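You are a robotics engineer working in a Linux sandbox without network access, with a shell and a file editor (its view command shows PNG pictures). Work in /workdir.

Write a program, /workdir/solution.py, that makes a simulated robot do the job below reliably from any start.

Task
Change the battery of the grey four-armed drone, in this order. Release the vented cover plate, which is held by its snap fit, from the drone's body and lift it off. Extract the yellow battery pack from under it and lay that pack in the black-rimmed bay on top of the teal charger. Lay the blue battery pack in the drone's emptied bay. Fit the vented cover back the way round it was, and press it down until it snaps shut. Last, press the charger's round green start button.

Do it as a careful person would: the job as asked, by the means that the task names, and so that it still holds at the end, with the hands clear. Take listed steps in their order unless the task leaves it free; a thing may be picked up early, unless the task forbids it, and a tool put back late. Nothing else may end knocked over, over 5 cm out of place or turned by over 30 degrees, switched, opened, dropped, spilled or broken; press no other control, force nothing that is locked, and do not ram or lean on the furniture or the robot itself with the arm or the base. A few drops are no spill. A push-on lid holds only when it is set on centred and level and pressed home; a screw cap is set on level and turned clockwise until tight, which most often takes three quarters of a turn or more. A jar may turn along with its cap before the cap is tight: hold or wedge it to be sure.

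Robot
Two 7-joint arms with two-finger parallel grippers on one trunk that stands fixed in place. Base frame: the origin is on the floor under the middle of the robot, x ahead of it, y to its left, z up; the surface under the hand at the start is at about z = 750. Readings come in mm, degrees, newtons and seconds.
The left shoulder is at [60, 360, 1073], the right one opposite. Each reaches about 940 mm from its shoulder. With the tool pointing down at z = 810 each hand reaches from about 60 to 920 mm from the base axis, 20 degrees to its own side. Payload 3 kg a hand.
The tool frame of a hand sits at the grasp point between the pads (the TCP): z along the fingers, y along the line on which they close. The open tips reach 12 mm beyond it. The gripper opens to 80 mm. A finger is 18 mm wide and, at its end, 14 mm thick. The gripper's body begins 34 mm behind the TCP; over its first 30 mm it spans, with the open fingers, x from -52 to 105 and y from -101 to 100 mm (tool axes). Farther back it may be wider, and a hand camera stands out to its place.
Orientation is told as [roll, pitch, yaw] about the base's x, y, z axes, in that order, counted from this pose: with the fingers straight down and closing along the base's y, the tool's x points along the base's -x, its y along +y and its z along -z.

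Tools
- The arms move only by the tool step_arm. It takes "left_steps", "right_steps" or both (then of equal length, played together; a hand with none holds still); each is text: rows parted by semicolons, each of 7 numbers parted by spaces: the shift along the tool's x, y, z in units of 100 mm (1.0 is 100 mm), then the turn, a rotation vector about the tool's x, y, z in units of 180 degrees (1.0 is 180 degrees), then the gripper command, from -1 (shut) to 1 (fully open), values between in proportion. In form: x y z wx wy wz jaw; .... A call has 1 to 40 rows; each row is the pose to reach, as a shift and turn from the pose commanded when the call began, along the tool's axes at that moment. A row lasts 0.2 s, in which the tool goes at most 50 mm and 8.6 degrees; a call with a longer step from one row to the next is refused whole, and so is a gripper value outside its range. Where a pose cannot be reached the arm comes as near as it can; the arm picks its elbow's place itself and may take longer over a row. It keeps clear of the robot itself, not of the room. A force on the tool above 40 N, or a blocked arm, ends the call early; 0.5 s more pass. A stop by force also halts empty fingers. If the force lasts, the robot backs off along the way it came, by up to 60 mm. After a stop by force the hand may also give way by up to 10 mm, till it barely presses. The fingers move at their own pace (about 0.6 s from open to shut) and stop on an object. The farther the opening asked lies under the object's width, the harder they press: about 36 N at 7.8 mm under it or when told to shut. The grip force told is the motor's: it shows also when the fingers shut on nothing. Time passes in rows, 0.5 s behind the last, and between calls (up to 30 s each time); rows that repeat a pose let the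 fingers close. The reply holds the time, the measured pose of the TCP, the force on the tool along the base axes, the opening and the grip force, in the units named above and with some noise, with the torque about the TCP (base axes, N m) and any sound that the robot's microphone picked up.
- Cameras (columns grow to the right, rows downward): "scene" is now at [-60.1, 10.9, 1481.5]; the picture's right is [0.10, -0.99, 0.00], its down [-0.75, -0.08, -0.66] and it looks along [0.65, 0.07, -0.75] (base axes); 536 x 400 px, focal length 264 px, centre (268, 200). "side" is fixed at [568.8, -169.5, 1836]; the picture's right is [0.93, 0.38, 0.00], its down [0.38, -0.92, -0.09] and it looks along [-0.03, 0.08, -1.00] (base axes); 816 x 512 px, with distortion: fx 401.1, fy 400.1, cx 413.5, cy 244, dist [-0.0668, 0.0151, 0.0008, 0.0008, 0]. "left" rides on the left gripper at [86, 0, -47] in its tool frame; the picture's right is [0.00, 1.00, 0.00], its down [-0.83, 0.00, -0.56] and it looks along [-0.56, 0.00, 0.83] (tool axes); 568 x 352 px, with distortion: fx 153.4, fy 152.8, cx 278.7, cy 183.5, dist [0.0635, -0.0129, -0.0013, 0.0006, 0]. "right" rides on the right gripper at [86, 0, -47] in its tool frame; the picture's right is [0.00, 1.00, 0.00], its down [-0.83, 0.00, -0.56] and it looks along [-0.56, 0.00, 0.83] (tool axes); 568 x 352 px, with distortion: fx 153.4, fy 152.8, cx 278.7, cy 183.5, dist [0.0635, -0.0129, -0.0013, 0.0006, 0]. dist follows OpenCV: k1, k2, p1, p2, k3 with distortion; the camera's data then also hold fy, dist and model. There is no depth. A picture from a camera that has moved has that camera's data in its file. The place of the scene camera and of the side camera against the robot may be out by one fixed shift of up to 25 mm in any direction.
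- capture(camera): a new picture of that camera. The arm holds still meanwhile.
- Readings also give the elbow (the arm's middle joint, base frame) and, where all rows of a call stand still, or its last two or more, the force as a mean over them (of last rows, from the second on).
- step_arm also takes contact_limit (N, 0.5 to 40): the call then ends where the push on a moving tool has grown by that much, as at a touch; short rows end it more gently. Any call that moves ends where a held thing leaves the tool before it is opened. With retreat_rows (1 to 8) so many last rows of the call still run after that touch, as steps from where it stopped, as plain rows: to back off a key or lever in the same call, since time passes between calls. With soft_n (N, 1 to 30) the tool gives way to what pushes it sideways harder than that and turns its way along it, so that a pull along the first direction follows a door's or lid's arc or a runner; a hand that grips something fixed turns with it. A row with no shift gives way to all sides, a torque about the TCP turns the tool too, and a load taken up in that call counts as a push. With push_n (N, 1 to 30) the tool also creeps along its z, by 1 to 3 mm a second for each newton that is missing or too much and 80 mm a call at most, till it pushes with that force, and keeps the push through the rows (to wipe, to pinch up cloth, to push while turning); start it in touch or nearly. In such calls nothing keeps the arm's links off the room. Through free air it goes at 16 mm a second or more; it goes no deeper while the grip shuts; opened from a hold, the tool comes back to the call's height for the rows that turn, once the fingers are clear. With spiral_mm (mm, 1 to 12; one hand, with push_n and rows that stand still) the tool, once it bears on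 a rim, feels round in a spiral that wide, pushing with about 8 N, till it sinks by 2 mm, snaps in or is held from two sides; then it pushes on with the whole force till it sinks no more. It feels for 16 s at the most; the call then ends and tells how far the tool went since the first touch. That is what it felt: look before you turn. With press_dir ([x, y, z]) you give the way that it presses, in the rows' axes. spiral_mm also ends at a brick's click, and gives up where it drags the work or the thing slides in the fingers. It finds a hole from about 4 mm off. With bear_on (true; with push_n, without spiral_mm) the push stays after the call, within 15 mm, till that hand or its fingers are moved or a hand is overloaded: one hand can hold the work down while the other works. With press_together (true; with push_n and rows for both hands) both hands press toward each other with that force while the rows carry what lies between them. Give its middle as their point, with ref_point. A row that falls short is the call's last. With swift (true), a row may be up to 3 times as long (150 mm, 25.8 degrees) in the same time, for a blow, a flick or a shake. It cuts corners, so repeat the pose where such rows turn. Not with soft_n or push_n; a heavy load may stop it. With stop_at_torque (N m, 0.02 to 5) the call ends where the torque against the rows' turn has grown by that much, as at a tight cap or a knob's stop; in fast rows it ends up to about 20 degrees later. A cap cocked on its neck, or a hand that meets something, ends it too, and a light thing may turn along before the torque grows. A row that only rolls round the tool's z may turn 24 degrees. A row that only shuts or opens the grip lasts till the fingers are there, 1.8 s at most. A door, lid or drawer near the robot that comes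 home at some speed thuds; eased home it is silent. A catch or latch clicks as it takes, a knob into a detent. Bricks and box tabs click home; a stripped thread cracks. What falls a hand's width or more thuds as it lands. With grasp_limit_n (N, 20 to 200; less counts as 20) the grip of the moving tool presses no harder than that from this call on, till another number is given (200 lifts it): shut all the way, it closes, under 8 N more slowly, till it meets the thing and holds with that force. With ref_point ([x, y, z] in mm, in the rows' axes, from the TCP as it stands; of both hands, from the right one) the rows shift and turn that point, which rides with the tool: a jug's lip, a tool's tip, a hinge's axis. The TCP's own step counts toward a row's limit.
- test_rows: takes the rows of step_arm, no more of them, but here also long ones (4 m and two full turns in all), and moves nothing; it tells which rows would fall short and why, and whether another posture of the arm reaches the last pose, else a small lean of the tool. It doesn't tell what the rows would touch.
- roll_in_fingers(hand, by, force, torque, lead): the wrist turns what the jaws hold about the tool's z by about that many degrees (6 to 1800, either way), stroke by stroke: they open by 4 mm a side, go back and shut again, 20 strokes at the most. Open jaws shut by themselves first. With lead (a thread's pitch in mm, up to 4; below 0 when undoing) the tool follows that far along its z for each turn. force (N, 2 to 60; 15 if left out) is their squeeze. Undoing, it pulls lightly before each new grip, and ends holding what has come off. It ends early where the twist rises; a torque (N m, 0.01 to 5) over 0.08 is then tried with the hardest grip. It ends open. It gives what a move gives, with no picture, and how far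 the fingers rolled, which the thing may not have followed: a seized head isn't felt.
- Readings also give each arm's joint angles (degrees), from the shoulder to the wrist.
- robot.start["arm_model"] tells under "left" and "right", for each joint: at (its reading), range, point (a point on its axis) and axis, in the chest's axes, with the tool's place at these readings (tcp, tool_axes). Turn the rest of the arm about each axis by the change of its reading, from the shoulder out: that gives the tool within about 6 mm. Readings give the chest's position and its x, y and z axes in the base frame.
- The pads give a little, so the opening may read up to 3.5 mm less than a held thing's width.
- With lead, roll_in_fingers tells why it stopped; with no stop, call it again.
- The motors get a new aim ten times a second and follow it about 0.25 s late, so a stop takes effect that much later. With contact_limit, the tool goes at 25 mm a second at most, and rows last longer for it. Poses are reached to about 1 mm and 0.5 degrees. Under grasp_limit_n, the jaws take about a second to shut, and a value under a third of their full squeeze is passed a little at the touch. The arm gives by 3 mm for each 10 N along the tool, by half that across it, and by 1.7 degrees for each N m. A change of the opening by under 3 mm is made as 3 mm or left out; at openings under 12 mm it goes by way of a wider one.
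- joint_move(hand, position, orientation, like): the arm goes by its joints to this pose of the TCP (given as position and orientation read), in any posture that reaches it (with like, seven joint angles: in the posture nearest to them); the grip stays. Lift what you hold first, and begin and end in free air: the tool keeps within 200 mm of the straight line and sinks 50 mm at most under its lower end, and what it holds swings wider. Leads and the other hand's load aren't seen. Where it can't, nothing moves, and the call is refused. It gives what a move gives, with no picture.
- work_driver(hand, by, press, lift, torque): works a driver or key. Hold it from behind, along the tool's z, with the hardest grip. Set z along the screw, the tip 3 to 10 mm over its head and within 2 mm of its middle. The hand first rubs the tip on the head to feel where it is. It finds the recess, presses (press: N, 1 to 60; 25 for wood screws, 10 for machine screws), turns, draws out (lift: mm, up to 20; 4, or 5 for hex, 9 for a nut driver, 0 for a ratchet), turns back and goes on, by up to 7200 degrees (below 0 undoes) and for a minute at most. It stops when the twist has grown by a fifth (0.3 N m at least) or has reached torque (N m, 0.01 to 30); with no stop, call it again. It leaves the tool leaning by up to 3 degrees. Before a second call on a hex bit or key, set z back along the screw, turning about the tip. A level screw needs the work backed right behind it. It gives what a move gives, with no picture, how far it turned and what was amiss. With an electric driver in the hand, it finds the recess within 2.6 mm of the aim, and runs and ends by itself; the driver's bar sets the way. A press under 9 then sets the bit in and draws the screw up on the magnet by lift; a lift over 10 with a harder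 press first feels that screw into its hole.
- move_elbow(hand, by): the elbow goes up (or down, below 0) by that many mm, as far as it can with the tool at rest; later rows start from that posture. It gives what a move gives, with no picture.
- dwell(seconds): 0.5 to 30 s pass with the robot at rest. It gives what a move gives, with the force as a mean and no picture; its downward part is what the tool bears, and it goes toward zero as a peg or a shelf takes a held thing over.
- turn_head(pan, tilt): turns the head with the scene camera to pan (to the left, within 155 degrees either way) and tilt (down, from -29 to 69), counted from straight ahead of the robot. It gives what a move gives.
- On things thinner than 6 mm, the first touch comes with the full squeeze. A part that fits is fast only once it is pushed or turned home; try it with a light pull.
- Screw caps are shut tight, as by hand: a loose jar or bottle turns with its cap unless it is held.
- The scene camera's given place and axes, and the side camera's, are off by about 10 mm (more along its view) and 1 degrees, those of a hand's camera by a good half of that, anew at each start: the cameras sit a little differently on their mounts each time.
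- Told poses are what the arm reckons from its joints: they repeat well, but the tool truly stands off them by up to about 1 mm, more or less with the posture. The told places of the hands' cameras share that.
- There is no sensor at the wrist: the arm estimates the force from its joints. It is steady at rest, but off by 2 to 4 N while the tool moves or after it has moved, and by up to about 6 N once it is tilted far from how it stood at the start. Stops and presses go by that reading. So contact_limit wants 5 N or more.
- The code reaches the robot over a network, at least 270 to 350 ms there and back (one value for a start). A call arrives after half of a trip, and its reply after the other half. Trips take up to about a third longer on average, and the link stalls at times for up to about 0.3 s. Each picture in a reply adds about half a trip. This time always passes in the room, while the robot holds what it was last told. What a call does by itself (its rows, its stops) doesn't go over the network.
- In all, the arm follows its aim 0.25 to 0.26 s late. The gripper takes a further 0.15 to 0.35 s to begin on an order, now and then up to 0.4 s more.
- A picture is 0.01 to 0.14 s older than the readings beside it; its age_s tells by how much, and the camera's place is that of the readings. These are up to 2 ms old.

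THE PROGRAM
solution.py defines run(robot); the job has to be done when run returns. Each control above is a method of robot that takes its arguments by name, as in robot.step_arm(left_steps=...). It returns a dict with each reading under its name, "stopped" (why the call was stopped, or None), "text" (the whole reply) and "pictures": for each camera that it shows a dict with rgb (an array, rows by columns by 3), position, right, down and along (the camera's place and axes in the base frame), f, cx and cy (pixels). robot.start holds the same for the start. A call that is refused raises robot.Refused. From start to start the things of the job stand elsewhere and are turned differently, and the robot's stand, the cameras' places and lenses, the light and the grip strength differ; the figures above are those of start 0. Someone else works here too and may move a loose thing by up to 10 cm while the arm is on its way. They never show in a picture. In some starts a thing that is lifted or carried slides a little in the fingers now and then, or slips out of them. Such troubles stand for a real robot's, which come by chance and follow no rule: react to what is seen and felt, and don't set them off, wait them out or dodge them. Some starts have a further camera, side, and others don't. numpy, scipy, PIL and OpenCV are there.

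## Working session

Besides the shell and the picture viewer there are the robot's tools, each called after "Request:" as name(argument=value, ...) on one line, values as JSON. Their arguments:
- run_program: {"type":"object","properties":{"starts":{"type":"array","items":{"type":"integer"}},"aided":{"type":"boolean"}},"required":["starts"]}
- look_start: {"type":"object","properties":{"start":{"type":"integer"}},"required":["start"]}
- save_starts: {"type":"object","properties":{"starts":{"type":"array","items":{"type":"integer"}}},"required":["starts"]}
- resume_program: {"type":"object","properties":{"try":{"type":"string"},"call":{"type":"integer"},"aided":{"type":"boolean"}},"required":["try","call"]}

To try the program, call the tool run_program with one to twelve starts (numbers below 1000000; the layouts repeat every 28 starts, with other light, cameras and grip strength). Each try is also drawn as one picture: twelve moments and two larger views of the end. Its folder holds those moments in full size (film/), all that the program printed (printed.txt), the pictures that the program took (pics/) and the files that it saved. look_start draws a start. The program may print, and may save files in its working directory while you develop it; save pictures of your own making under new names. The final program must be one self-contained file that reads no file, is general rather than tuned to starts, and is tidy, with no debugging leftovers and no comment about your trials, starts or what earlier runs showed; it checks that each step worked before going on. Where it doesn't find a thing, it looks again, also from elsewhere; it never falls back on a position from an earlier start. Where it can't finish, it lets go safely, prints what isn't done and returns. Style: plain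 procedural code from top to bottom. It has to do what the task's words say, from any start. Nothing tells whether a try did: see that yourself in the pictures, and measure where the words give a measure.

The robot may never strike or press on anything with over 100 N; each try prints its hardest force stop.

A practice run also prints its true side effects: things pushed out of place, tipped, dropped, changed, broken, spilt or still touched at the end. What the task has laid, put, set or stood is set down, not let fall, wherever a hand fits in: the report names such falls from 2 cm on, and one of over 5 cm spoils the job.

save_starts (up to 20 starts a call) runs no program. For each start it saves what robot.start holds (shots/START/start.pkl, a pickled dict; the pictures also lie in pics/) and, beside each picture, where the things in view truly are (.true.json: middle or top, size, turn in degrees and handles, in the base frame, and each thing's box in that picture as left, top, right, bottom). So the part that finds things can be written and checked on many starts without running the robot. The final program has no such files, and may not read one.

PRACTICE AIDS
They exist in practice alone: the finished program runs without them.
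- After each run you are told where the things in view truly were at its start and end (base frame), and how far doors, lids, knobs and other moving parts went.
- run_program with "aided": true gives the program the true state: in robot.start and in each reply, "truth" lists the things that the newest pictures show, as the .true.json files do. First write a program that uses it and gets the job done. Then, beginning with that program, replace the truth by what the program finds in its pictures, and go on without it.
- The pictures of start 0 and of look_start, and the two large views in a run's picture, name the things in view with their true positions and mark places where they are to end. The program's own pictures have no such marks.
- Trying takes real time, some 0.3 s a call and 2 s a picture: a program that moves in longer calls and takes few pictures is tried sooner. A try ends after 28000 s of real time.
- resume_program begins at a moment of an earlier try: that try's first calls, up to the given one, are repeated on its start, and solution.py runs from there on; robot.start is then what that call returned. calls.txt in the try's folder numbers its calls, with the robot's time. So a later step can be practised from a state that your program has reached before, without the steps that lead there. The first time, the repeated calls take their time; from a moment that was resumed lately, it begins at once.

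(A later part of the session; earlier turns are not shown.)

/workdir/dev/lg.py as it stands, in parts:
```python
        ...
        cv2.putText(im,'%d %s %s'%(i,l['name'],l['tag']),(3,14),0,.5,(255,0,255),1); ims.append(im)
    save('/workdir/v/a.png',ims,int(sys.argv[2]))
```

Request:
run_program(starts=[112,113,114,115,116,117,118,119,120,121,122,123])

```text
start 112: the program ran to its end; ended at 309 s after 199 calls; force stops 0; side effects: none; picture: runs/059_start112/film.png
truly, at the start (base frame, mm): drone frame middle [415.0, 187.0, 780.0], turned -90.0 degrees; yellow battery pack middle [415.0, 169.0, 790.0], turned -90.0 degrees; charger bay top [862.0, -344.0, 780.0], turned -90.0 degrees; blue battery pack middle [359.0, -134.0, 760.0], turned 113.0 degrees; drone battery bay top [415.0, 169.0, 753.0], turned -102.0 degrees; charger start button middle [796.0, -420.0, 782.0], slid to -0.0 (shut 0.0, open 2.0); brushless motor middle [548.0, -332.0, 762.0], turned -70.0 degrees; vented cover middle [419.0, 171.0, 796.0], turned -90.0 degrees; brushless motor middle [562.0, -381.0, 762.0], turned -25.0 degrees; brushless motor middle [599.0, -334.0, 762.0], turned 60.0 degrees; left alt key middle [612.0, 237.0, 755.0], slid to -0.0 (shut 0.0, open 1.0); space key middle [615.0, 167.0, 755.0], slid to -0.0 (shut 0.0, open 1.0); letter v key middle [632.0, 196.0, 756.0], slid to -0.0 (shut 0.0, open 1.0); letter c key middle [631.0, 214.0, 756.0], slid to -0.0 (shut 0.0, open 1.0); function key middle [611.0, 262.0, 755.0], slid to -0.0 (shut 0.0, open 1.0); letter b key middle [632.0, 177.0, 756.0], slid to -0.0 (shut 0.0, open 1.0)
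truly, at the end (base frame, mm): drone frame middle [413.0, 186.0, 780.0], turned -90.0 degrees; yellow battery pack middle [861.0, -343.0, 790.0], turned -90.0 degrees; charger bay top [862.0, -344.0, 780.0], turned -90.0 degrees; blue battery pack middle [412.0, 169.0, 763.0], turned -102.0 degrees; drone battery bay top [413.0, 169.0, 753.0], turned -102.0 degrees; charger start button middle [796.0, -420.0, 782.0], slid to -0.0 (shut 0.0, open 2.0); brushless motor middle [548.0, -332.0, 762.0], turned -70.0 degrees; brushless motor middle [562.0, -381.0, 762.0], turned -25.0 degrees; brushless motor middle [599.0, -334.0, 762.0], turned 60.0 degrees; brushless motor middle [581.0, -426.0, 762.0], turned -170.0 degrees; orange propeller middle [555.0, -475.0, 753.0], turned -62.0 degrees; steel parts dish middle [688.0, -400.0, 771.0], turned -90.0 degrees; insulating tape middle [682.0, -225.0, 759.0], turned -90.0 degrees; printed socket block middle [448.0, 515.0, 767.0], turned -90.0 degrees; spare drone shell middle [471.0, 490.0, 765.0], turned -90.0 degrees; orange propeller middle [573.0, -523.0, 753.0], turned 13.0 degrees
truly, parts that move: charger start button slides from 0 (shut) to 2 (open) mm: -0 at the start, -0 to 1.4 on the way, -0 at the end; left alt key slides from 0 (shut) to 1 (open) mm: -0 at the start, -0 to -0 on the way, -0 at the end; space key slides from 0 (shut) to 1 (open) mm: -0 at the start, -0 to -0 on the way, -0 at the end; letter v key slides from 0 (shut) to 1 (open) mm: -0 at the start, -0 to -0 on the way, -0 at the end; letter c key slides from 0 (shut) to 1 (open) mm: -0 at the start, -0 to -0 on the way, -0 at the end; function key slides from 0 (shut) to 1 (open) mm: -0 at the start, -0 to -0 on the way, -0 at the end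; letter b key slides from 0 (shut) to 1 (open) mm: -0 at the start, -0 to -0 on the way, -0 at the end; letter n key slides from 0 (shut) to 1 (open) mm: -0 at the start, -0 to -0 on the way, -0 at the end
The battery is changed and the charger started.

start 113: the program ran to its end; ended at 294 s after 183 calls; force stops 0; side effects: none; picture: runs/059_start113/film.png
truly, at the start (base frame, mm): drone frame middle [415.0, 187.0, 780.0], turned -90.0 degrees; yellow battery pack middle [415.0, 169.0, 790.0], turned -90.0 degrees; charger bay top [862.0, -344.0, 780.0], turned -90.0 degrees; blue battery pack middle [413.0, -232.0, 760.0], turned -125.0 degrees; drone battery bay top [415.0, 169.0, 753.0], turned -102.0 degrees; charger start button middle [796.0, -420.0, 782.0], slid to -0.0 (shut 0.0, open 2.0); desktop computer middle [873.0, 87.0, 1091.0], turned -88.0 degrees; computer power button middle [835.0, 21.0, 897.0], slid to -0.0 (shut 0.0, open 2.0); brushless motor middle [548.0, -332.0, 762.0], turned -70.0 degrees; earbud case lid middle [805.0, 60.0, 815.0], turned to -0.0 degrees (shut 0.0, open 110.0); brushless motor middle [562.0, -381.0, 762.0], turned -25.0 degrees; earbud case middle [805.0, 38.0, 815.0], turned -88.0 degrees; brushless motor middle [599.0, -334.0, 762.0], turned 60.0 degrees; monitor riser middle [853.0, 87.0, 819.0], turned -88.0 degrees; zero key middle [689.0, 110.0, 759.0], slid to -0.0 (shut 0.0, open 1.0); minus key middle [689.0, 92.0, 759.0], slid to -0.0 (shut 0.0, open 1.0)
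truly, at the end (base frame, mm): drone frame middle [414.0, 188.0, 780.0], turned -89.0 degrees; yellow battery pack middle [863.0, -344.0, 790.0], turned -90.0 degrees; charger bay top [862.0, -344.0, 780.0], turned -90.0 degrees; blue battery pack middle [415.0, 170.0, 763.0], turned -101.0 degrees; charger start button middle [796.0, -420.0, 782.0], slid to -0.0 (shut 0.0, open 2.0); brushless motor middle [548.0, -332.0, 762.0], turned -70.0 degrees; brushless motor middle [562.0, -381.0, 762.0], turned -25.0 degrees; brushless motor middle [599.0, -334.0, 762.0], turned 60.0 degrees; brushless motor middle [581.0, -426.0, 762.0], turned -170.0 degrees; orange propeller middle [555.0, -475.0, 753.0], turned -62.0 degrees; steel parts dish middle [688.0, -400.0, 771.0], turned -90.0 degrees; insulating tape middle [682.0, -225.0, 759.0], turned -90.0 degrees; printed socket block middle [448.0, 515.0, 767.0], turned -90.0 degrees; spare drone shell middle [472.0, 489.0, 765.0], turned -90.0 degrees; red printed clip middle [480.0, 485.0, 763.0], turned -90.0 degrees; orange propeller middle [573.0, -523.0, 753.0], turned 13.0 degrees
truly, parts that move: charger start button slides from 0 (shut) to 2 (open) mm: -0 at the start, -0 to 1.4 on the way, -0 at the end; computer power button slides from 0 (shut) to 2 (open) mm: -0 at the start, -0 to -0 on the way, -0 at the end; earbud case lid turns from 0 (shut) to 110 (open) degrees: -0 at the start, -0 to -0 on the way, -0 at the end; zero key slides from 0 (shut) to 1 (open) mm: -0 at the start, -0 to -0 on the way, -0 at the end; minus key slides from 0 (shut) to 1 (open) mm: -0 at the start, -0 to -0 on the way, -0 at the end; space key slides from 0 (shut) to 1 (open) mm: -0 at the start, -0 to -0 on the way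, -0 at the end; left alt key slides from 0 (shut) to 1 (open) mm: -0 at the start, -0 to -0 on the way, -0 at the end; function key slides from 0 (shut) to 1 (open) mm: -0 at the start, -0 to -0 on the way, -0 at the end
Trying to lay the blue pack in the drone: the blue pack slipped out of the fingers.
The battery is changed and the charger started.

start 114: the program ran to its end; ended at 263 s after 172 calls; force stops 0; side effects: none; picture: runs/059_start114/film.png
truly, at the start (base frame, mm): drone frame middle [365.0, 137.0, 780.0], turned -90.0 degrees; yellow battery pack middle [365.0, 119.0, 790.0], turned -90.0 degrees; charger bay top [812.0, -394.0, 780.0], turned -90.0 degrees; blue battery pack middle [435.0, -47.0, 760.0], turned -41.0 degrees; drone battery bay top [365.0, 119.0, 753.0], turned -102.0 degrees; charger start button middle [746.0, -470.0, 782.0], slid to -0.0 (shut 0.0, open 2.0); desktop computer middle [823.0, 38.0, 1091.0], turned -88.0 degrees; computer power button middle [785.0, -29.0, 897.0], slid to -0.0 (shut 0.0, open 2.0); brushless motor middle [498.0, -382.0, 762.0], turned -70.0 degrees; earbud case lid middle [755.0, 10.0, 815.0], turned to -0.0 degrees (shut 0.0, open 110.0); lid middle [728.0, 293.0, 848.0], turned -115.0 degrees; brushless motor middle [549.0, -384.0, 762.0], turned 60.0 degrees; monitor riser middle [803.0, 37.0, 819.0], turned -88.0 degrees; brushless motor middle [512.0, -431.0, 762.0], turned -25.0 degrees; earbud case middle [755.0, -12.0, 815.0], turned -88.0 degrees; pocket notebook middle [749.0, 259.0, 821.0], turned -88.0 degrees
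truly, at the end (base frame, mm): drone frame middle [362.0, 135.0, 780.0], turned -90.0 degrees; yellow battery pack middle [811.0, -395.0, 790.0], turned -90.0 degrees; charger bay top [812.0, -394.0, 780.0], turned -90.0 degrees; blue battery pack middle [362.0, 119.0, 763.0], turned -102.0 degrees; charger start button middle [746.0, -470.0, 782.0], slid to -0.0 (shut 0.0, open 2.0); brushless motor middle [498.0, -382.0, 762.0], turned -70.0 degrees; brushless motor middle [512.0, -431.0, 762.0], turned -25.0 degrees; brushless motor middle [549.0, -384.0, 762.0], turned 60.0 degrees; brushless motor middle [531.0, -476.0, 762.0], turned -170.0 degrees; orange propeller middle [505.0, -525.0, 753.0], turned -62.0 degrees; steel parts dish middle [638.0, -450.0, 771.0], turned -90.0 degrees; insulating tape middle [632.0, -275.0, 759.0], turned -90.0 degrees; printed socket block middle [398.0, 465.0, 767.0], turned -90.0 degrees; red printed clip middle [430.0, 435.0, 763.0], turned -90.0 degrees; spare drone shell middle [421.0, 440.0, 765.0], turned -90.0 degrees; grey printed clip middle [414.0, 453.0, 762.0], turned -90.0 degrees
truly, parts that move: charger start button slides from 0 (shut) to 2 (open) mm: -0 at the start, -0 to 1.8 on the way, -0 at the end; computer power button slides from 0 (shut) to 2 (open) mm: -0 at the start, -0 to -0 on the way, -0 at the end; earbud case lid turns from 0 (shut) to 110 (open) degrees: -0 at the start, -0 to -0 on the way, -0 at the end; pouch flap turns from 93 (shut) to 0 (open) degrees: -0 at the start, -0 to -0 on the way, -0 at the end; space key slides from 0 (shut) to 1 (open) mm: -0 at the start, -0 to -0 on the way, -0 at the end; left alt key slides from 0 (shut) to 1 (open) mm: -0 at the start, -0 to -0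 on the way, -0 at the end; function key slides from 0 (shut) to 1 (open) mm: -0 at the start, -0 to -0 on the way, -0 at the end; letter v key slides from 0 (shut) to 1 (open) mm: -0 at the start, -0 to -0 on the way, -0 at the end
The battery is changed and the charger started.

start 115: the program ran to its end; ended at 279 s after 186 calls; force stops 0; side effects: none; picture: runs/059_start115/film.png
truly, at the start (base frame, mm): drone frame middle [365.0, 187.0, 780.0], turned -90.0 degrees; yellow battery pack middle [365.0, 169.0, 790.0], turned -90.0 degrees; charger bay top [812.0, -344.0, 780.0], turned -90.0 degrees; blue battery pack middle [232.0, -300.0, 760.0], turned 2.0 degrees; drone battery bay top [365.0, 169.0, 753.0], turned -102.0 degrees; charger start button middle [746.0, -420.0, 782.0], slid to -0.0 (shut 0.0, open 2.0); brushless motor middle [549.0, -334.0, 762.0], turned 60.0 degrees; brushless motor middle [498.0, -332.0, 762.0], turned -70.0 degrees; brushless motor middle [512.0, -381.0, 762.0], turned -25.0 degrees; steel parts dish middle [638.0, -400.0, 771.0], turned -90.0 degrees; insulating tape middle [632.0, -225.0, 759.0], turned -90.0 degrees; space key middle [565.0, 167.0, 755.0], slid to -0.0 (shut 0.0, open 1.0); brushless motor middle [531.0, -426.0, 762.0], turned -170.0 degrees; letter n key middle [583.0, 159.0, 756.0], slid to -0.0 (shut 0.0, open 1.0); letter b key middle [582.0, 177.0, 756.0], slid to -0.0 (shut 0.0, open 1.0); letter m key middle [584.0, 140.0, 756.0], slid to -0.0 (shut 0.0, open 1.0)
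truly, at the end (base frame, mm): drone frame middle [364.0, 187.0, 780.0], turned -89.0 degrees; yellow battery pack middle [812.0, -344.0, 790.0], turned -90.0 degrees; charger bay top [812.0, -344.0, 780.0], turned -90.0 degrees; blue battery pack middle [363.0, 169.0, 763.0], turned -102.0 degrees; charger start button middle [746.0, -420.0, 782.0], slid to -0.0 (shut 0.0, open 2.0); brushless motor middle [498.0, -332.0, 762.0], turned -70.0 degrees; brushless motor middle [512.0, -381.0, 762.0], turned -25.0 degrees; brushless motor middle [549.0, -334.0, 762.0], turned 60.0 degrees; brushless motor middle [531.0, -426.0, 762.0], turned -170.0 degrees; orange propeller middle [505.0, -475.0, 753.0], turned -62.0 degrees; steel parts dish middle [638.0, -400.0, 771.0], turned -90.0 degrees; insulating tape middle [632.0, -225.0, 759.0], turned -90.0 degrees; red printed clip middle [430.0, 485.0, 763.0], turned -90.0 degrees; spare drone shell middle [422.0, 489.0, 765.0], turned -90.0 degrees; grey printed clip middle [414.0, 503.0, 762.0], turned -90.0 degrees; printed socket block middle [398.0, 515.0, 767.0], turned -90.0 degrees
truly, parts that move: charger start button slides from 0 (shut) to 2 (open) mm: -0 at the start, -0 to 1.2 on the way, -0 at the end; space key slides from 0 (shut) to 1 (open) mm: -0 at the start, -0 to -0 on the way, -0 at the end; letter n key slides from 0 (shut) to 1 (open) mm: -0 at the start, -0 to -0 on the way, -0 at the end; letter b key slides from 0 (shut) to 1 (open) mm: -0 at the start, -0 to -0 on the way, -0 at the end; letter m key slides from 0 (shut) to 1 (open) mm: -0 at the start, -0 to -0 on the way, -0 at the end; left alt key slides from 0 (shut) to 1 (open) mm: -0 at the start, -0 to -0 on the way, -0 at the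 end; function key slides from 0 (shut) to 1 (open) mm: -0 at the start, -0 to -0 on the way, -0 at the end; letter v key slides from 0 (shut) to 1 (open) mm: -0 at the start, -0 to -0 on the way, -0 at the end
The battery is changed and the charger started.

start 116: the program ran to its end; ended at 292 s after 179 calls; force stops 0; side effects: none; picture: runs/059_start116/film.png
truly, at the start (base frame, mm): drone frame middle [415.0, 137.0, 780.0], turned -90.0 degrees; yellow battery pack middle [415.0, 119.0, 790.0], turned -90.0 degrees; charger bay top [862.0, -394.0, 780.0], turned -90.0 degrees; blue battery pack middle [286.0, -154.0, 760.0], turned 27.0 degrees; charger start button middle [796.0, -470.0, 782.0], slid to -0.0 (shut 0.0, open 2.0); brushless motor middle [599.0, -384.0, 762.0], turned 60.0 degrees; brushless motor middle [548.0, -382.0, 762.0], turned -70.0 degrees; brushless motor middle [562.0, -431.0, 762.0], turned -25.0 degrees; brushless motor middle [581.0, -476.0, 762.0], turned -170.0 degrees; steel parts dish middle [688.0, -450.0, 771.0], turned -90.0 degrees; orange propeller middle [555.0, -525.0, 753.0], turned -62.0 degrees; insulating tape middle [682.0, -275.0, 759.0], turned -90.0 degrees; alcohol spray trigger middle [804.0, -565.0, 930.0], turned to -0.0 degrees (shut 0.0, open 20.0); usb stick middle [643.0, -555.0, 754.0], turned -75.0 degrees; orange propeller middle [573.0, -573.0, 753.0], turned 13.0 degrees; letter v key middle [632.0, 146.0, 756.0], slid to -0.0 (shut 0.0, open 1.0)
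truly, at the end (base frame, mm): drone frame middle [414.0, 136.0, 780.0], turned -90.0 degrees; yellow battery pack middle [861.0, -394.0, 790.0], turned -90.0 degrees; charger bay top [862.0, -394.0, 780.0], turned -90.0 degrees; blue battery pack middle [414.0, 118.0, 763.0], turned -102.0 degrees; charger start button middle [796.0, -470.0, 782.0], slid to -0.0 (shut 0.0, open 2.0); brushless motor middle [548.0, -382.0, 762.0], turned -70.0 degrees; brushless motor middle [562.0, -431.0, 762.0], turned -25.0 degrees; brushless motor middle [599.0, -384.0, 762.0], turned 60.0 degrees; brushless motor middle [581.0, -476.0, 762.0], turned -170.0 degrees; orange propeller middle [555.0, -525.0, 753.0], turned -62.0 degrees; steel parts dish middle [688.0, -450.0, 771.0], turned -90.0 degrees; insulating tape middle [682.0, -275.0, 759.0], turned -90.0 degrees; printed socket block middle [448.0, 465.0, 767.0], turned -90.0 degrees; grey printed clip middle [464.0, 453.0, 762.0], turned -90.0 degrees; red printed clip middle [480.0, 435.0, 763.0], turned -90.0 degrees; spare drone shell middle [471.0, 440.0, 765.0], turned -90.0 degrees
truly, parts that move: charger start button slides from 0 (shut) to 2 (open) mm: -0 at the start, -0 to 1.4 on the way, -0 at the end; alcohol spray trigger turns from 0 (shut) to 20 (open) degrees: -0 at the start, -0 to -0 on the way, -0 at the end; letter v key slides from 0 (shut) to 1 (open) mm: -0 at the start, -0 to -0 on the way, -0 at the end; space key slides from 0 (shut) to 1 (open) mm: -0 at the start, -0 to -0 on the way, -0 at the end; left alt key slides from 0 (shut) to 1 (open) mm: -0 at the start, -0 to -0 on the way, -0 at the end; right alt key slides from 0 (shut) to 1 (open) mm: -0 at the start, -0 to -0 on the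 way, -0 at the end; letter b key slides from 0 (shut) to 1 (open) mm: -0 at the start, -0 to -0 on the way, -0 at the end; letter n key slides from 0 (shut) to 1 (open) mm: -0 at the start, -0 to -0 on the way, -0 at the end
Trying to lay the blue pack in the drone: the blue pack isn't where it was a moment ago.
The battery is changed and the charger started.

start 117: the program ran to its end; ended at 265 s after 166 calls; force stops 0; side effects: none; picture: runs/059_start117/film.png
truly, at the start (base frame, mm): drone frame middle [365.0, 187.0, 780.0], turned -90.0 degrees; yellow battery pack middle [365.0, 169.0, 790.0], turned -90.0 degrees; charger bay top [812.0, -344.0, 780.0], turned -90.0 degrees; blue battery pack middle [437.0, -207.0, 760.0], turned 23.0 degrees; charger start button middle [746.0, -420.0, 782.0], slid to -0.0 (shut 0.0, open 2.0); lid middle [728.0, 343.0, 848.0], turned -115.0 degrees; four key middle [634.0, 221.0, 759.0], slid to -0.0 (shut 0.0, open 1.0); letter r key middle [617.0, 211.0, 758.0], slid to -0.0 (shut 0.0, open 1.0); five key middle [635.0, 202.0, 759.0], slid to -0.0 (shut 0.0, open 1.0); letter e key middle [616.0, 229.0, 758.0], slid to -0.0 (shut 0.0, open 1.0); letter t key middle [618.0, 193.0, 758.0], slid to -0.0 (shut 0.0, open 1.0); three key middle [634.0, 239.0, 759.0], slid to -0.0 (shut 0.0, open 1.0); f four key middle [656.0, 209.0, 760.0], slid to -0.0 (shut 0.0, open 1.0); letter f key middle [599.0, 206.0, 757.0], slid to -0.0 (shut 0.0, open 1.0); six key middle [636.0, 184.0, 759.0], slid to -0.0 (shut 0.0, open 1.0); f three key middle [656.0, 227.0, 760.0], slid to -0.0 (shut 0.0, open 1.0)
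truly, at the end (base frame, mm): drone frame middle [363.0, 185.0, 780.0], turned -89.0 degrees; yellow battery pack middle [811.0, -345.0, 790.0], turned -90.0 degrees; charger bay top [812.0, -344.0, 780.0], turned -90.0 degrees; blue battery pack middle [362.0, 166.0, 763.0], turned -101.0 degrees; charger start button middle [746.0, -420.0, 782.0], slid to -0.0 (shut 0.0, open 2.0); brushless motor middle [498.0, -332.0, 762.0], turned -70.0 degrees; brushless motor middle [512.0, -381.0, 762.0], turned -25.0 degrees; brushless motor middle [549.0, -334.0, 762.0], turned 60.0 degrees; brushless motor middle [531.0, -426.0, 762.0], turned -170.0 degrees; orange propeller middle [505.0, -475.0, 753.0], turned -62.0 degrees; steel parts dish middle [638.0, -400.0, 771.0], turned -90.0 degrees; insulating tape middle [632.0, -225.0, 759.0], turned -90.0 degrees; red printed clip middle [430.0, 485.0, 763.0], turned -90.0 degrees; spare drone shell middle [421.0, 490.0, 765.0], turned -90.0 degrees; printed socket block middle [398.0, 515.0, 767.0], turned -90.0 degrees; orange propeller middle [523.0, -523.0, 753.0], turned 13.0 degrees
truly, parts that move: charger start button slides from 0 (shut) to 2 (open) mm: -0 at the start, -0 to 1.8 on the way, -0 at the end; four key slides from 0 (shut) to 1 (open) mm: -0 at the start, -0 to -0 on the way, -0 at the end; letter r key slides from 0 (shut) to 1 (open) mm: -0 at the start, -0 to -0 on the way, -0 at the end; five key slides from 0 (shut) to 1 (open) mm: -0 at the start, -0 to -0 on the way, -0 at the end; letter e key slides from 0 (shut) to 1 (open) mm: -0 at the start, -0 to -0 on the way, -0 at the end; letter t key slides from 0 (shut) to 1 (open) mm: -0 at the start, -0 to -0 on the way, -0 at the end;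 three key slides from 0 (shut) to 1 (open) mm: -0 at the start, -0 to -0 on the way, -0 at the end; f four key slides from 0 (shut) to 1 (open) mm: -0 at the start, -0 to -0 on the way, -0 at the end
The battery is changed and the charger started.

start 118: the program ran to its end; ended at 283 s after 186 calls; force stops 0; side effects: none; picture: runs/059_start118/film.png
truly, at the start (base frame, mm): drone frame middle [365.0, 187.0, 780.0], turned -90.0 degrees; yellow battery pack middle [365.0, 169.0, 790.0], turned -90.0 degrees; charger bay top [812.0, -344.0, 780.0], turned -90.0 degrees; blue battery pack middle [235.0, -135.0, 760.0], turned -147.0 degrees; drone battery bay top [365.0, 169.0, 753.0], turned -102.0 degrees; charger start button middle [746.0, -420.0, 782.0], slid to -0.0 (shut 0.0, open 2.0); letter v key middle [582.0, 196.0, 756.0], slid to -0.0 (shut 0.0, open 1.0); letter c key middle [581.0, 214.0, 756.0], slid to -0.0 (shut 0.0, open 1.0); letter b key middle [582.0, 177.0, 756.0], slid to -0.0 (shut 0.0, open 1.0); letter f key middle [599.0, 206.0, 757.0], slid to -0.0 (shut 0.0, open 1.0); letter g key middle [600.0, 187.0, 757.0], slid to -0.0 (shut 0.0, open 1.0); letter x key middle [580.0, 233.0, 756.0], slid to -0.0 (shut 0.0, open 1.0); space key middle [565.0, 167.0, 755.0], slid to -0.0 (shut 0.0, open 1.0); letter d key middle [598.0, 224.0, 757.0], slid to -0.0 (shut 0.0, open 1.0); left alt key middle [562.0, 236.0, 755.0], slid to -0.0 (shut 0.0, open 1.0); letter n key middle [583.0, 159.0, 756.0], slid to -0.0 (shut 0.0, open 1.0)
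truly, at the end (base frame, mm): drone frame middle [365.0, 187.0, 780.0], turned -90.0 degrees; yellow battery pack middle [811.0, -344.0, 790.0], turned -90.0 degrees; charger bay top [812.0, -344.0, 780.0], turned -90.0 degrees; blue battery pack middle [365.0, 170.0, 763.0], turned -102.0 degrees; drone battery bay top [365.0, 170.0, 753.0], turned -102.0 degrees; charger start button middle [746.0, -420.0, 782.0], slid to -0.0 (shut 0.0, open 2.0); brushless motor middle [498.0, -332.0, 762.0], turned -70.0 degrees; brushless motor middle [512.0, -381.0, 762.0], turned -25.0 degrees; brushless motor middle [549.0, -334.0, 762.0], turned 60.0 degrees; brushless motor middle [531.0, -426.0, 762.0], turned -170.0 degrees; orange propeller middle [505.0, -475.0, 753.0], turned -62.0 degrees; steel parts dish middle [638.0, -400.0, 771.0], turned -90.0 degrees; insulating tape middle [632.0, -225.0, 759.0], turned -90.0 degrees; red printed clip middle [430.0, 485.0, 763.0], turned -90.0 degrees; spare drone shell middle [422.0, 489.0, 765.0], turned -90.0 degrees; grey printed clip middle [414.0, 503.0, 762.0], turned -90.0 degrees
truly, parts that move: charger start button slides from 0 (shut) to 2 (open) mm: -0 at the start, -0 to 1.5 on the way, -0 at the end; letter v key slides from 0 (shut) to 1 (open) mm: -0 at the start, -0 to -0 on the way, -0 at the end; letter c key slides from 0 (shut) to 1 (open) mm: -0 at the start, -0 to -0 on the way, -0 at the end; letter b key slides from 0 (shut) to 1 (open) mm: -0 at the start, -0 to -0 on the way, -0 at the end; letter f key slides from 0 (shut) to 1 (open) mm: -0 at the start, -0 to -0 on the way, -0 at the end; letter g key slides from 0 (shut) to 1 (open) mm: -0 at the start, -0 to -0 on the way, -0 at the end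; letter x key slides from 0 (shut) to 1 (open) mm: -0 at the start, -0 to -0 on the way, -0 at the end; space key slides from 0 (shut) to 1 (open) mm: -0 at the start, -0 to -0 on the way, -0 at the end
The battery is changed and the charger started.

start 119: the program ran to its end; ended at 266 s after 168 calls; force stops 0; side effects: none; picture: runs/059_start119/film.png
truly, at the start (base frame, mm): drone frame middle [365.0, 187.0, 780.0], turned -90.0 degrees; yellow battery pack middle [365.0, 169.0, 790.0], turned -90.0 degrees; charger bay top [812.0, -344.0, 780.0], turned -90.0 degrees; blue battery pack middle [251.0, -72.0, 760.0], turned 21.0 degrees; drone battery bay top [365.0, 169.0, 753.0], turned -102.0 degrees; charger start button middle [746.0, -420.0, 782.0], slid to -0.0 (shut 0.0, open 2.0); computer power button middle [785.0, 21.0, 897.0], slid to -0.0 (shut 0.0, open 2.0); f five key middle [657.0, 183.0, 760.0], slid to -0.0 (shut 0.0, open 1.0); f six key middle [658.0, 165.0, 760.0], slid to -0.0 (shut 0.0, open 1.0); lid middle [728.0, 343.0, 848.0], turned -115.0 degrees; seven key middle [637.0, 166.0, 759.0], slid to -0.0 (shut 0.0, open 1.0); six key middle [636.0, 184.0, 759.0], slid to -0.0 (shut 0.0, open 1.0); f seven key middle [659.0, 146.0, 760.0], slid to -0.0 (shut 0.0, open 1.0); eight key middle [637.0, 147.0, 759.0], slid to -0.0 (shut 0.0, open 1.0); five key middle [635.0, 202.0, 759.0], slid to -0.0 (shut 0.0, open 1.0); f four key middle [656.0, 209.0, 760.0], slid to -0.0 (shut 0.0, open 1.0)
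truly, at the end (base frame, mm): drone frame middle [363.0, 186.0, 780.0], turned -91.0 degrees; yellow battery pack middle [812.0, -343.0, 790.0], turned -90.0 degrees; charger bay top [812.0, -344.0, 780.0], turned -90.0 degrees; blue battery pack middle [362.0, 168.0, 763.0], turned -103.0 degrees; charger start button middle [746.0, -420.0, 782.0], slid to -0.0 (shut 0.0, open 2.0); brushless motor middle [498.0, -332.0, 762.0], turned -70.0 degrees; brushless motor middle [512.0, -381.0, 762.0], turned -25.0 degrees; brushless motor middle [549.0, -334.0, 762.0], turned 60.0 degrees; brushless motor middle [531.0, -426.0, 762.0], turned -170.0 degrees; orange propeller middle [505.0, -475.0, 753.0], turned -62.0 degrees; steel parts dish middle [638.0, -400.0, 771.0], turned -90.0 degrees; insulating tape middle [632.0, -225.0, 759.0], turned -90.0 degrees; red printed clip middle [430.0, 485.0, 763.0], turned -90.0 degrees; spare drone shell middle [421.0, 490.0, 765.0], turned -90.0 degrees; grey printed clip middle [414.0, 503.0, 762.0], turned -90.0 degrees; printed socket block middle [398.0, 515.0, 767.0], turned -90.0 degrees
truly, parts that move: charger start button slides from 0 (shut) to 2 (open) mm: -0 at the start, -0 to 1.7 on the way, -0 at the end; computer power button slides from 0 (shut) to 2 (open) mm: -0 at the start, -0 to -0 on the way, -0 at the end; f five key slides from 0 (shut) to 1 (open) mm: -0 at the start, -0 to -0 on the way, -0 at the end; f six key slides from 0 (shut) to 1 (open) mm: -0 at the start, -0 to -0 on the way, -0 at the end; seven key slides from 0 (shut) to 1 (open) mm: -0 at the start, -0 to -0 on the way, -0 at the end; six key slides from 0 (shut) to 1 (open) mm: -0 at the start, -0 to -0 on the way, -0 at the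 end; f seven key slides from 0 (shut) to 1 (open) mm: -0 at the start, -0 to -0 on the way, -0 at the end; eight key slides from 0 (shut) to 1 (open) mm: -0 at the start, -0 to -0 on the way, -0 at the end
The battery is changed and the charger started.

start 120: the program ran to its end; ended at 260 s after 169 calls; force stops 0; side effects: none; picture: runs/059_start120/film.png
truly, at the start (base frame, mm): drone frame middle [415.0, 237.0, 780.0], turned -90.0 degrees; yellow battery pack middle [415.0, 219.0, 790.0], turned -90.0 degrees; charger bay top [862.0, -294.0, 780.0], turned -90.0 degrees; blue battery pack middle [465.0, -42.0, 760.0], turned -176.0 degrees; drone battery bay top [415.0, 219.0, 753.0], turned -102.0 degrees; charger start button middle [796.0, -370.0, 782.0], slid to -0.0 (shut 0.0, open 2.0); desktop computer middle [873.0, 137.0, 1091.0], turned -88.0 degrees; lid middle [779.0, 393.0, 848.0], turned -115.0 degrees; brushless motor middle [548.0, -282.0, 762.0], turned -70.0 degrees; letter v key middle [632.0, 246.0, 756.0], slid to -0.0 (shut 0.0, open 1.0); letter b key middle [632.0, 227.0, 756.0], slid to -0.0 (shut 0.0, open 1.0); letter g key middle [650.0, 237.0, 757.0], slid to -0.0 (shut 0.0, open 1.0); letter c key middle [631.0, 264.0, 756.0], slid to -0.0 (shut 0.0, open 1.0); letter f key middle [649.0, 256.0, 757.0], slid to -0.0 (shut 0.0, open 1.0); space key middle [615.0, 217.0, 755.0], slid to -0.0 (shut 0.0, open 1.0); letter h key middle [651.0, 219.0, 757.0], slid to -0.0 (shut 0.0, open 1.0)
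truly, at the end (base frame, mm): drone frame middle [413.0, 236.0, 780.0], turned -89.0 degrees; yellow battery pack middle [862.0, -294.0, 790.0], turned -91.0 degrees; charger bay top [862.0, -294.0, 780.0], turned -90.0 degrees; blue battery pack middle [414.0, 220.0, 763.0], turned -101.0 degrees; charger start button middle [796.0, -370.0, 782.0], slid to -0.0 (shut 0.0, open 2.0); brushless motor middle [548.0, -282.0, 762.0], turned -70.0 degrees; brushless motor middle [562.0, -331.0, 762.0], turned -25.0 degrees; brushless motor middle [599.0, -284.0, 762.0], turned 60.0 degrees; brushless motor middle [581.0, -376.0, 762.0], turned -170.0 degrees; orange propeller middle [555.0, -425.0, 753.0], turned -62.0 degrees; steel parts dish middle [688.0, -350.0, 771.0], turned -90.0 degrees; insulating tape middle [682.0, -175.0, 759.0], turned -90.0 degrees; orange propeller middle [573.0, -473.0, 753.0], turned 13.0 degrees; usb stick middle [643.0, -455.0, 754.0], turned -75.0 degrees; wireless mouse middle [664.0, -93.0, 765.0], turned -87.0 degrees; spare drone shell middle [472.0, 539.0, 765.0], turned -90.0 degrees
truly, parts that move: charger start button slides from 0 (shut) to 2 (open) mm: -0 at the start, -0 to 1.4 on the way, -0 at the end; letter v key slides from 0 (shut) to 1 (open) mm: -0 at the start, -0 to -0 on the way, -0 at the end; letter b key slides from 0 (shut) to 1 (open) mm: -0 at the start, -0 to -0 on the way, -0 at the end; letter g key slides from 0 (shut) to 1 (open) mm: -0 at the start, -0 to -0 on the way, -0 at the end; letter c key slides from 0 (shut) to 1 (open) mm: -0 at the start, -0 to -0 on the way, -0 at the end; letter f key slides from 0 (shut) to 1 (open) mm: -0 at the start, -0 to -0 on the way, -0 at the end; space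 key slides from 0 (shut) to 1 (open) mm: -0 at the start, -0 to -0 on the way, -0 at the end; letter h key slides from 0 (shut) to 1 (open) mm: -0 at the start, -0 to -0 on the way, -0 at the end
The battery is changed and the charger started.

start 121: the program ran to its end; ended at 247 s after 157 calls; force stops 0; side effects: none; picture: runs/059_start121/film.png
truly, at the start (base frame, mm): drone frame middle [365.0, 187.0, 780.0], turned -90.0 degrees; yellow battery pack middle [365.0, 169.0, 790.0], turned -90.0 degrees; charger bay top [812.0, -344.0, 780.0], turned -90.0 degrees; blue battery pack middle [466.0, -80.0, 760.0], turned 8.0 degrees; drone battery bay top [365.0, 169.0, 753.0], turned -102.0 degrees; charger start button middle [746.0, -420.0, 782.0], slid to -0.0 (shut 0.0, open 2.0); lid middle [729.0, 343.0, 848.0], turned -115.0 degrees; pocket notebook middle [749.0, 309.0, 821.0], turned -88.0 degrees; letter s key middle [598.0, 242.0, 757.0], slid to -0.0 (shut 0.0, open 1.0); letter e key middle [616.0, 229.0, 758.0], slid to -0.0 (shut 0.0, open 1.0); letter w key middle [616.0, 248.0, 758.0], slid to -0.0 (shut 0.0, open 1.0); desktop computer middle [823.0, 87.0, 1091.0], turned -88.0 degrees; letter d key middle [598.0, 224.0, 757.0], slid to -0.0 (shut 0.0, open 1.0); letter a key middle [597.0, 261.0, 757.0], slid to -0.0 (shut 0.0, open 1.0); letter x key middle [580.0, 233.0, 756.0], slid to -0.0 (shut 0.0, open 1.0); three key middle [634.0, 239.0, 759.0], slid to -0.0 (shut 0.0, open 1.0)
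truly, at the end (base frame, mm): drone frame middle [363.0, 187.0, 780.0], turned -90.0 degrees; yellow battery pack middle [812.0, -344.0, 790.0], turned -90.0 degrees; charger bay top [812.0, -344.0, 780.0], turned -90.0 degrees; blue battery pack middle [363.0, 169.0, 763.0], turned -103.0 degrees; charger start button middle [746.0, -420.0, 782.0], slid to -0.0 (shut 0.0, open 2.0); brushless motor middle [498.0, -332.0, 762.0], turned -70.0 degrees; brushless motor middle [512.0, -381.0, 762.0], turned -25.0 degrees; brushless motor middle [549.0, -334.0, 762.0], turned 60.0 degrees; brushless motor middle [531.0, -426.0, 762.0], turned -170.0 degrees; orange propeller middle [505.0, -475.0, 753.0], turned -62.0 degrees; steel parts dish middle [638.0, -400.0, 771.0], turned -90.0 degrees; insulating tape middle [632.0, -225.0, 759.0], turned -90.0 degrees; red printed clip middle [430.0, 485.0, 763.0], turned -90.0 degrees; spare drone shell middle [422.0, 489.0, 765.0], turned -90.0 degrees; grey printed clip middle [414.0, 503.0, 762.0], turned -90.0 degrees; printed socket block middle [398.0, 515.0, 767.0], turned -90.0 degrees
truly, parts that move: charger start button slides from 0 (shut) to 2 (open) mm: -0 at the start, -0 to 1.4 on the way, -0 at the end; letter s key slides from 0 (shut) to 1 (open) mm: -0 at the start, -0 to -0 on the way, -0 at the end; letter e key slides from 0 (shut) to 1 (open) mm: -0 at the start, -0 to -0 on the way, -0 at the end; letter w key slides from 0 (shut) to 1 (open) mm: -0 at the start, -0 to -0 on the way, -0 at the end; letter d key slides from 0 (shut) to 1 (open) mm: -0 at the start, -0 to -0 on the way, -0 at the end; letter a key slides from 0 (shut) to 1 (open) mm: -0 at the start, -0 to -0 on the way, -0 at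 the end; letter x key slides from 0 (shut) to 1 (open) mm: -0 at the start, -0 to -0 on the way, -0 at the end; three key slides from 0 (shut) to 1 (open) mm: -0 at the start, -0 to -0 on the way, -0 at the end
The battery is changed and the charger started.

start 122: the program ran to its end; ended at 256 s after 162 calls; force stops 0; side effects: none; picture: runs/059_start122/film.png
truly, at the start (base frame, mm): drone frame middle [365.0, 187.0, 780.0], turned -90.0 degrees; yellow battery pack middle [365.0, 169.0, 790.0], turned -90.0 degrees; charger bay top [812.0, -344.0, 780.0], turned -90.0 degrees; blue battery pack middle [473.0, -262.0, 760.0], turned 144.0 degrees; drone battery bay top [365.0, 169.0, 753.0], turned -102.0 degrees; charger start button middle [746.0, -420.0, 782.0], slid to -0.0 (shut 0.0, open 2.0); space key middle [565.0, 167.0, 755.0], slid to -0.0 (shut 0.0, open 1.0); letter n key middle [583.0, 159.0, 756.0], slid to -0.0 (shut 0.0, open 1.0); letter b key middle [582.0, 177.0, 756.0], slid to -0.0 (shut 0.0, open 1.0); letter m key middle [584.0, 141.0, 756.0], slid to -0.0 (shut 0.0, open 1.0); letter v key middle [582.0, 196.0, 756.0], slid to -0.0 (shut 0.0, open 1.0); comma key middle [584.0, 122.0, 756.0], slid to -0.0 (shut 0.0, open 1.0); letter h key middle [601.0, 169.0, 757.0], slid to -0.0 (shut 0.0, open 1.0); letter j key middle [601.0, 150.0, 757.0], slid to -0.0 (shut 0.0, open 1.0); letter g key middle [600.0, 187.0, 757.0], slid to -0.0 (shut 0.0, open 1.0); letter k key middle [602.0, 132.0, 757.0], slid to -0.0 (shut 0.0, open 1.0)
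truly, at the end (base frame, mm): drone frame middle [364.0, 186.0, 780.0], turned -89.0 degrees; yellow battery pack middle [812.0, -344.0, 790.0], turned -90.0 degrees; charger bay top [812.0, -344.0, 780.0], turned -90.0 degrees; blue battery pack middle [363.0, 168.0, 763.0], turned -102.0 degrees; charger start button middle [746.0, -420.0, 782.0], slid to -0.0 (shut 0.0, open 2.0); brushless motor middle [498.0, -332.0, 762.0], turned -70.0 degrees; brushless motor middle [512.0, -381.0, 762.0], turned -25.0 degrees; brushless motor middle [549.0, -334.0, 762.0], turned 60.0 degrees; brushless motor middle [531.0, -426.0, 762.0], turned -170.0 degrees; orange propeller middle [505.0, -475.0, 753.0], turned -62.0 degrees; steel parts dish middle [638.0, -400.0, 771.0], turned -90.0 degrees; insulating tape middle [632.0, -225.0, 759.0], turned -90.0 degrees; red printed clip middle [430.0, 485.0, 763.0], turned -90.0 degrees; spare drone shell middle [421.0, 490.0, 765.0], turned -90.0 degrees; printed socket block middle [398.0, 515.0, 767.0], turned -90.0 degrees; orange propeller middle [523.0, -523.0, 753.0], turned 13.0 degrees
truly, parts that move: charger start button slides from 0 (shut) to 2 (open) mm: -0 at the start, -0 to 1.4 on the way, -0 at the end; space key slides from 0 (shut) to 1 (open) mm: -0 at the start, -0 to -0 on the way, -0 at the end; letter n key slides from 0 (shut) to 1 (open) mm: -0 at the start, -0 to -0 on the way, -0 at the end; letter b key slides from 0 (shut) to 1 (open) mm: -0 at the start, -0 to -0 on the way, -0 at the end; letter m key slides from 0 (shut) to 1 (open) mm: -0 at the start, -0 to -0 on the way, -0 at the end; letter v key slides from 0 (shut) to 1 (open) mm: -0 at the start, -0 to -0 on the way, -0 at the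 end; comma key slides from 0 (shut) to 1 (open) mm: -0 at the start, -0 to -0 on the way, -0 at the end; letter h key slides from 0 (shut) to 1 (open) mm: -0 at the start, -0 to -0 on the way, -0 at the end
The battery is changed and the charger started.

start 123: the program ran to its end; ended at 301 s after 194 calls; force stops 0; side effects: none; picture: runs/059_start123/film.png
truly, at the start (base frame, mm): drone frame middle [365.0, 187.0, 780.0], turned -90.0 degrees; yellow battery pack middle [365.0, 169.0, 790.0], turned -90.0 degrees; charger bay top [812.0, -344.0, 780.0], turned -90.0 degrees; blue battery pack middle [344.0, -240.0, 760.0], turned -40.0 degrees; drone battery bay top [365.0, 169.0, 753.0], turned -102.0 degrees; charger start button middle [746.0, -420.0, 782.0], slid to -0.0 (shut 0.0, open 2.0); desktop computer middle [823.0, 87.0, 1091.0], turned -88.0 degrees; computer power button middle [785.0, 21.0, 897.0], slid to -0.0 (shut 0.0, open 2.0); brushless motor middle [498.0, -332.0, 762.0], turned -70.0 degrees; brushless motor middle [549.0, -334.0, 762.0], turned 60.0 degrees; brushless motor middle [512.0, -381.0, 762.0], turned -25.0 degrees; earbud case lid middle [755.0, 60.0, 815.0], turned to -0.0 degrees (shut 0.0, open 110.0); earbud case middle [755.0, 38.0, 815.0], turned -88.0 degrees; insulating tape middle [632.0, -225.0, 759.0], turned -90.0 degrees; letter i key middle [620.0, 137.0, 758.0], slid to -0.0 (shut 0.0, open 1.0); letter o key middle [620.0, 119.0, 758.0], slid to -0.0 (shut 0.0, open 1.0)
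truly, at the end (base frame, mm): drone frame middle [364.0, 188.0, 780.0], turned -90.0 degrees; yellow battery pack middle [811.0, -344.0, 790.0], turned -90.0 degrees; charger bay top [812.0, -344.0, 780.0], turned -90.0 degrees; blue battery pack middle [364.0, 171.0, 763.0], turned -102.0 degrees; charger start button middle [746.0, -420.0, 782.0], slid to -0.0 (shut 0.0, open 2.0); brushless motor middle [498.0, -332.0, 762.0], turned -70.0 degrees; brushless motor middle [512.0, -381.0, 762.0], turned -25.0 degrees; brushless motor middle [549.0, -334.0, 762.0], turned 60.0 degrees; brushless motor middle [531.0, -426.0, 762.0], turned -170.0 degrees; orange propeller middle [505.0, -475.0, 753.0], turned -62.0 degrees; steel parts dish middle [638.0, -400.0, 771.0], turned -90.0 degrees; insulating tape middle [632.0, -225.0, 759.0], turned -90.0 degrees; red printed clip middle [430.0, 485.0, 763.0], turned -90.0 degrees; spare drone shell middle [422.0, 489.0, 765.0], turned -90.0 degrees; grey printed clip middle [414.0, 503.0, 762.0], turned -90.0 degrees; printed socket block middle [398.0, 515.0, 767.0], turned -90.0 degrees
truly, parts that move: charger start button slides from 0 (shut) to 2 (open) mm: -0 at the start, -0 to 1.7 on the way, -0 at the end; computer power button slides from 0 (shut) to 2 (open) mm: -0 at the start, -0 to -0 on the way, -0 at the end; earbud case lid turns from 0 (shut) to 110 (open) degrees: -0 at the start, -0 to -0 on the way, -0 at the end; letter i key slides from 0 (shut) to 1 (open) mm: -0 at the start, -0 to -0 on the way, -0 at the end; letter o key slides from 0 (shut) to 1 (open) mm: -0 at the start, -0 to -0 on the way, -0 at the end; pouch flap turns from 93 (shut) to 0 (open) degrees: -0 at the start, -0 to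 -0 on the way, -0 at the end; space key slides from 0 (shut) to 1 (open) mm: -0 at the start, -0 to -0 on the way, -0 at the end; right alt key slides from 0 (shut) to 1 (open) mm: -0 at the start, -0 to -0 on the way, -0 at the end
The battery is changed and the charger started.
```

```bash
cd /workdir; ls runs/059_start112/film; python3 - <<'EOF'
import cv2,numpy as np,glob
t=[]
for s in range(112,124):
    d='/workdir/runs/059_start%d'%s
    f=cv2.imread(d+'/film.png'); end=f[600:,640:]
    last=sorted(glob.glob(d+'/pics/*_left.png'))[-1]
    a=cv2.resize(cv2.imread(last)[20:300,144:424],(230,230))
    fs=sorted(glob.glob(d+'/film/*')); sc=[x for x in fs if 'scene' in x] or fs
    im=cv2.imread(sc[-1]); h,w=im.shape[:2]
    b=cv2.resize(im[int(h*.27):int(h*.67),int(w*.28):int(w*.58)],(230,230),interpolation=cv2.INTER_CUBIC)
    x=np.hstack([a,b]); cv2.putText(x,str(s),(4,18),0,0.6,(0,255,255),2); t.append(x)
cv2.imwrite('/workdir/v/a.png',np.vstack([np.hstack(t[k:k+3]) for k in range(0,12,3)]))
EOF
cmp solution.py dev/final_b.py && echo unchanged
```

```text
00_0s.png
01_10s.png
02_36s.png
03_60s.png
04_82s.png
05_100s.png
06_125s.png
07_148s.png
08_177s.png
09_213s.png
10_266s.png
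11_309s.png
unchanged
```

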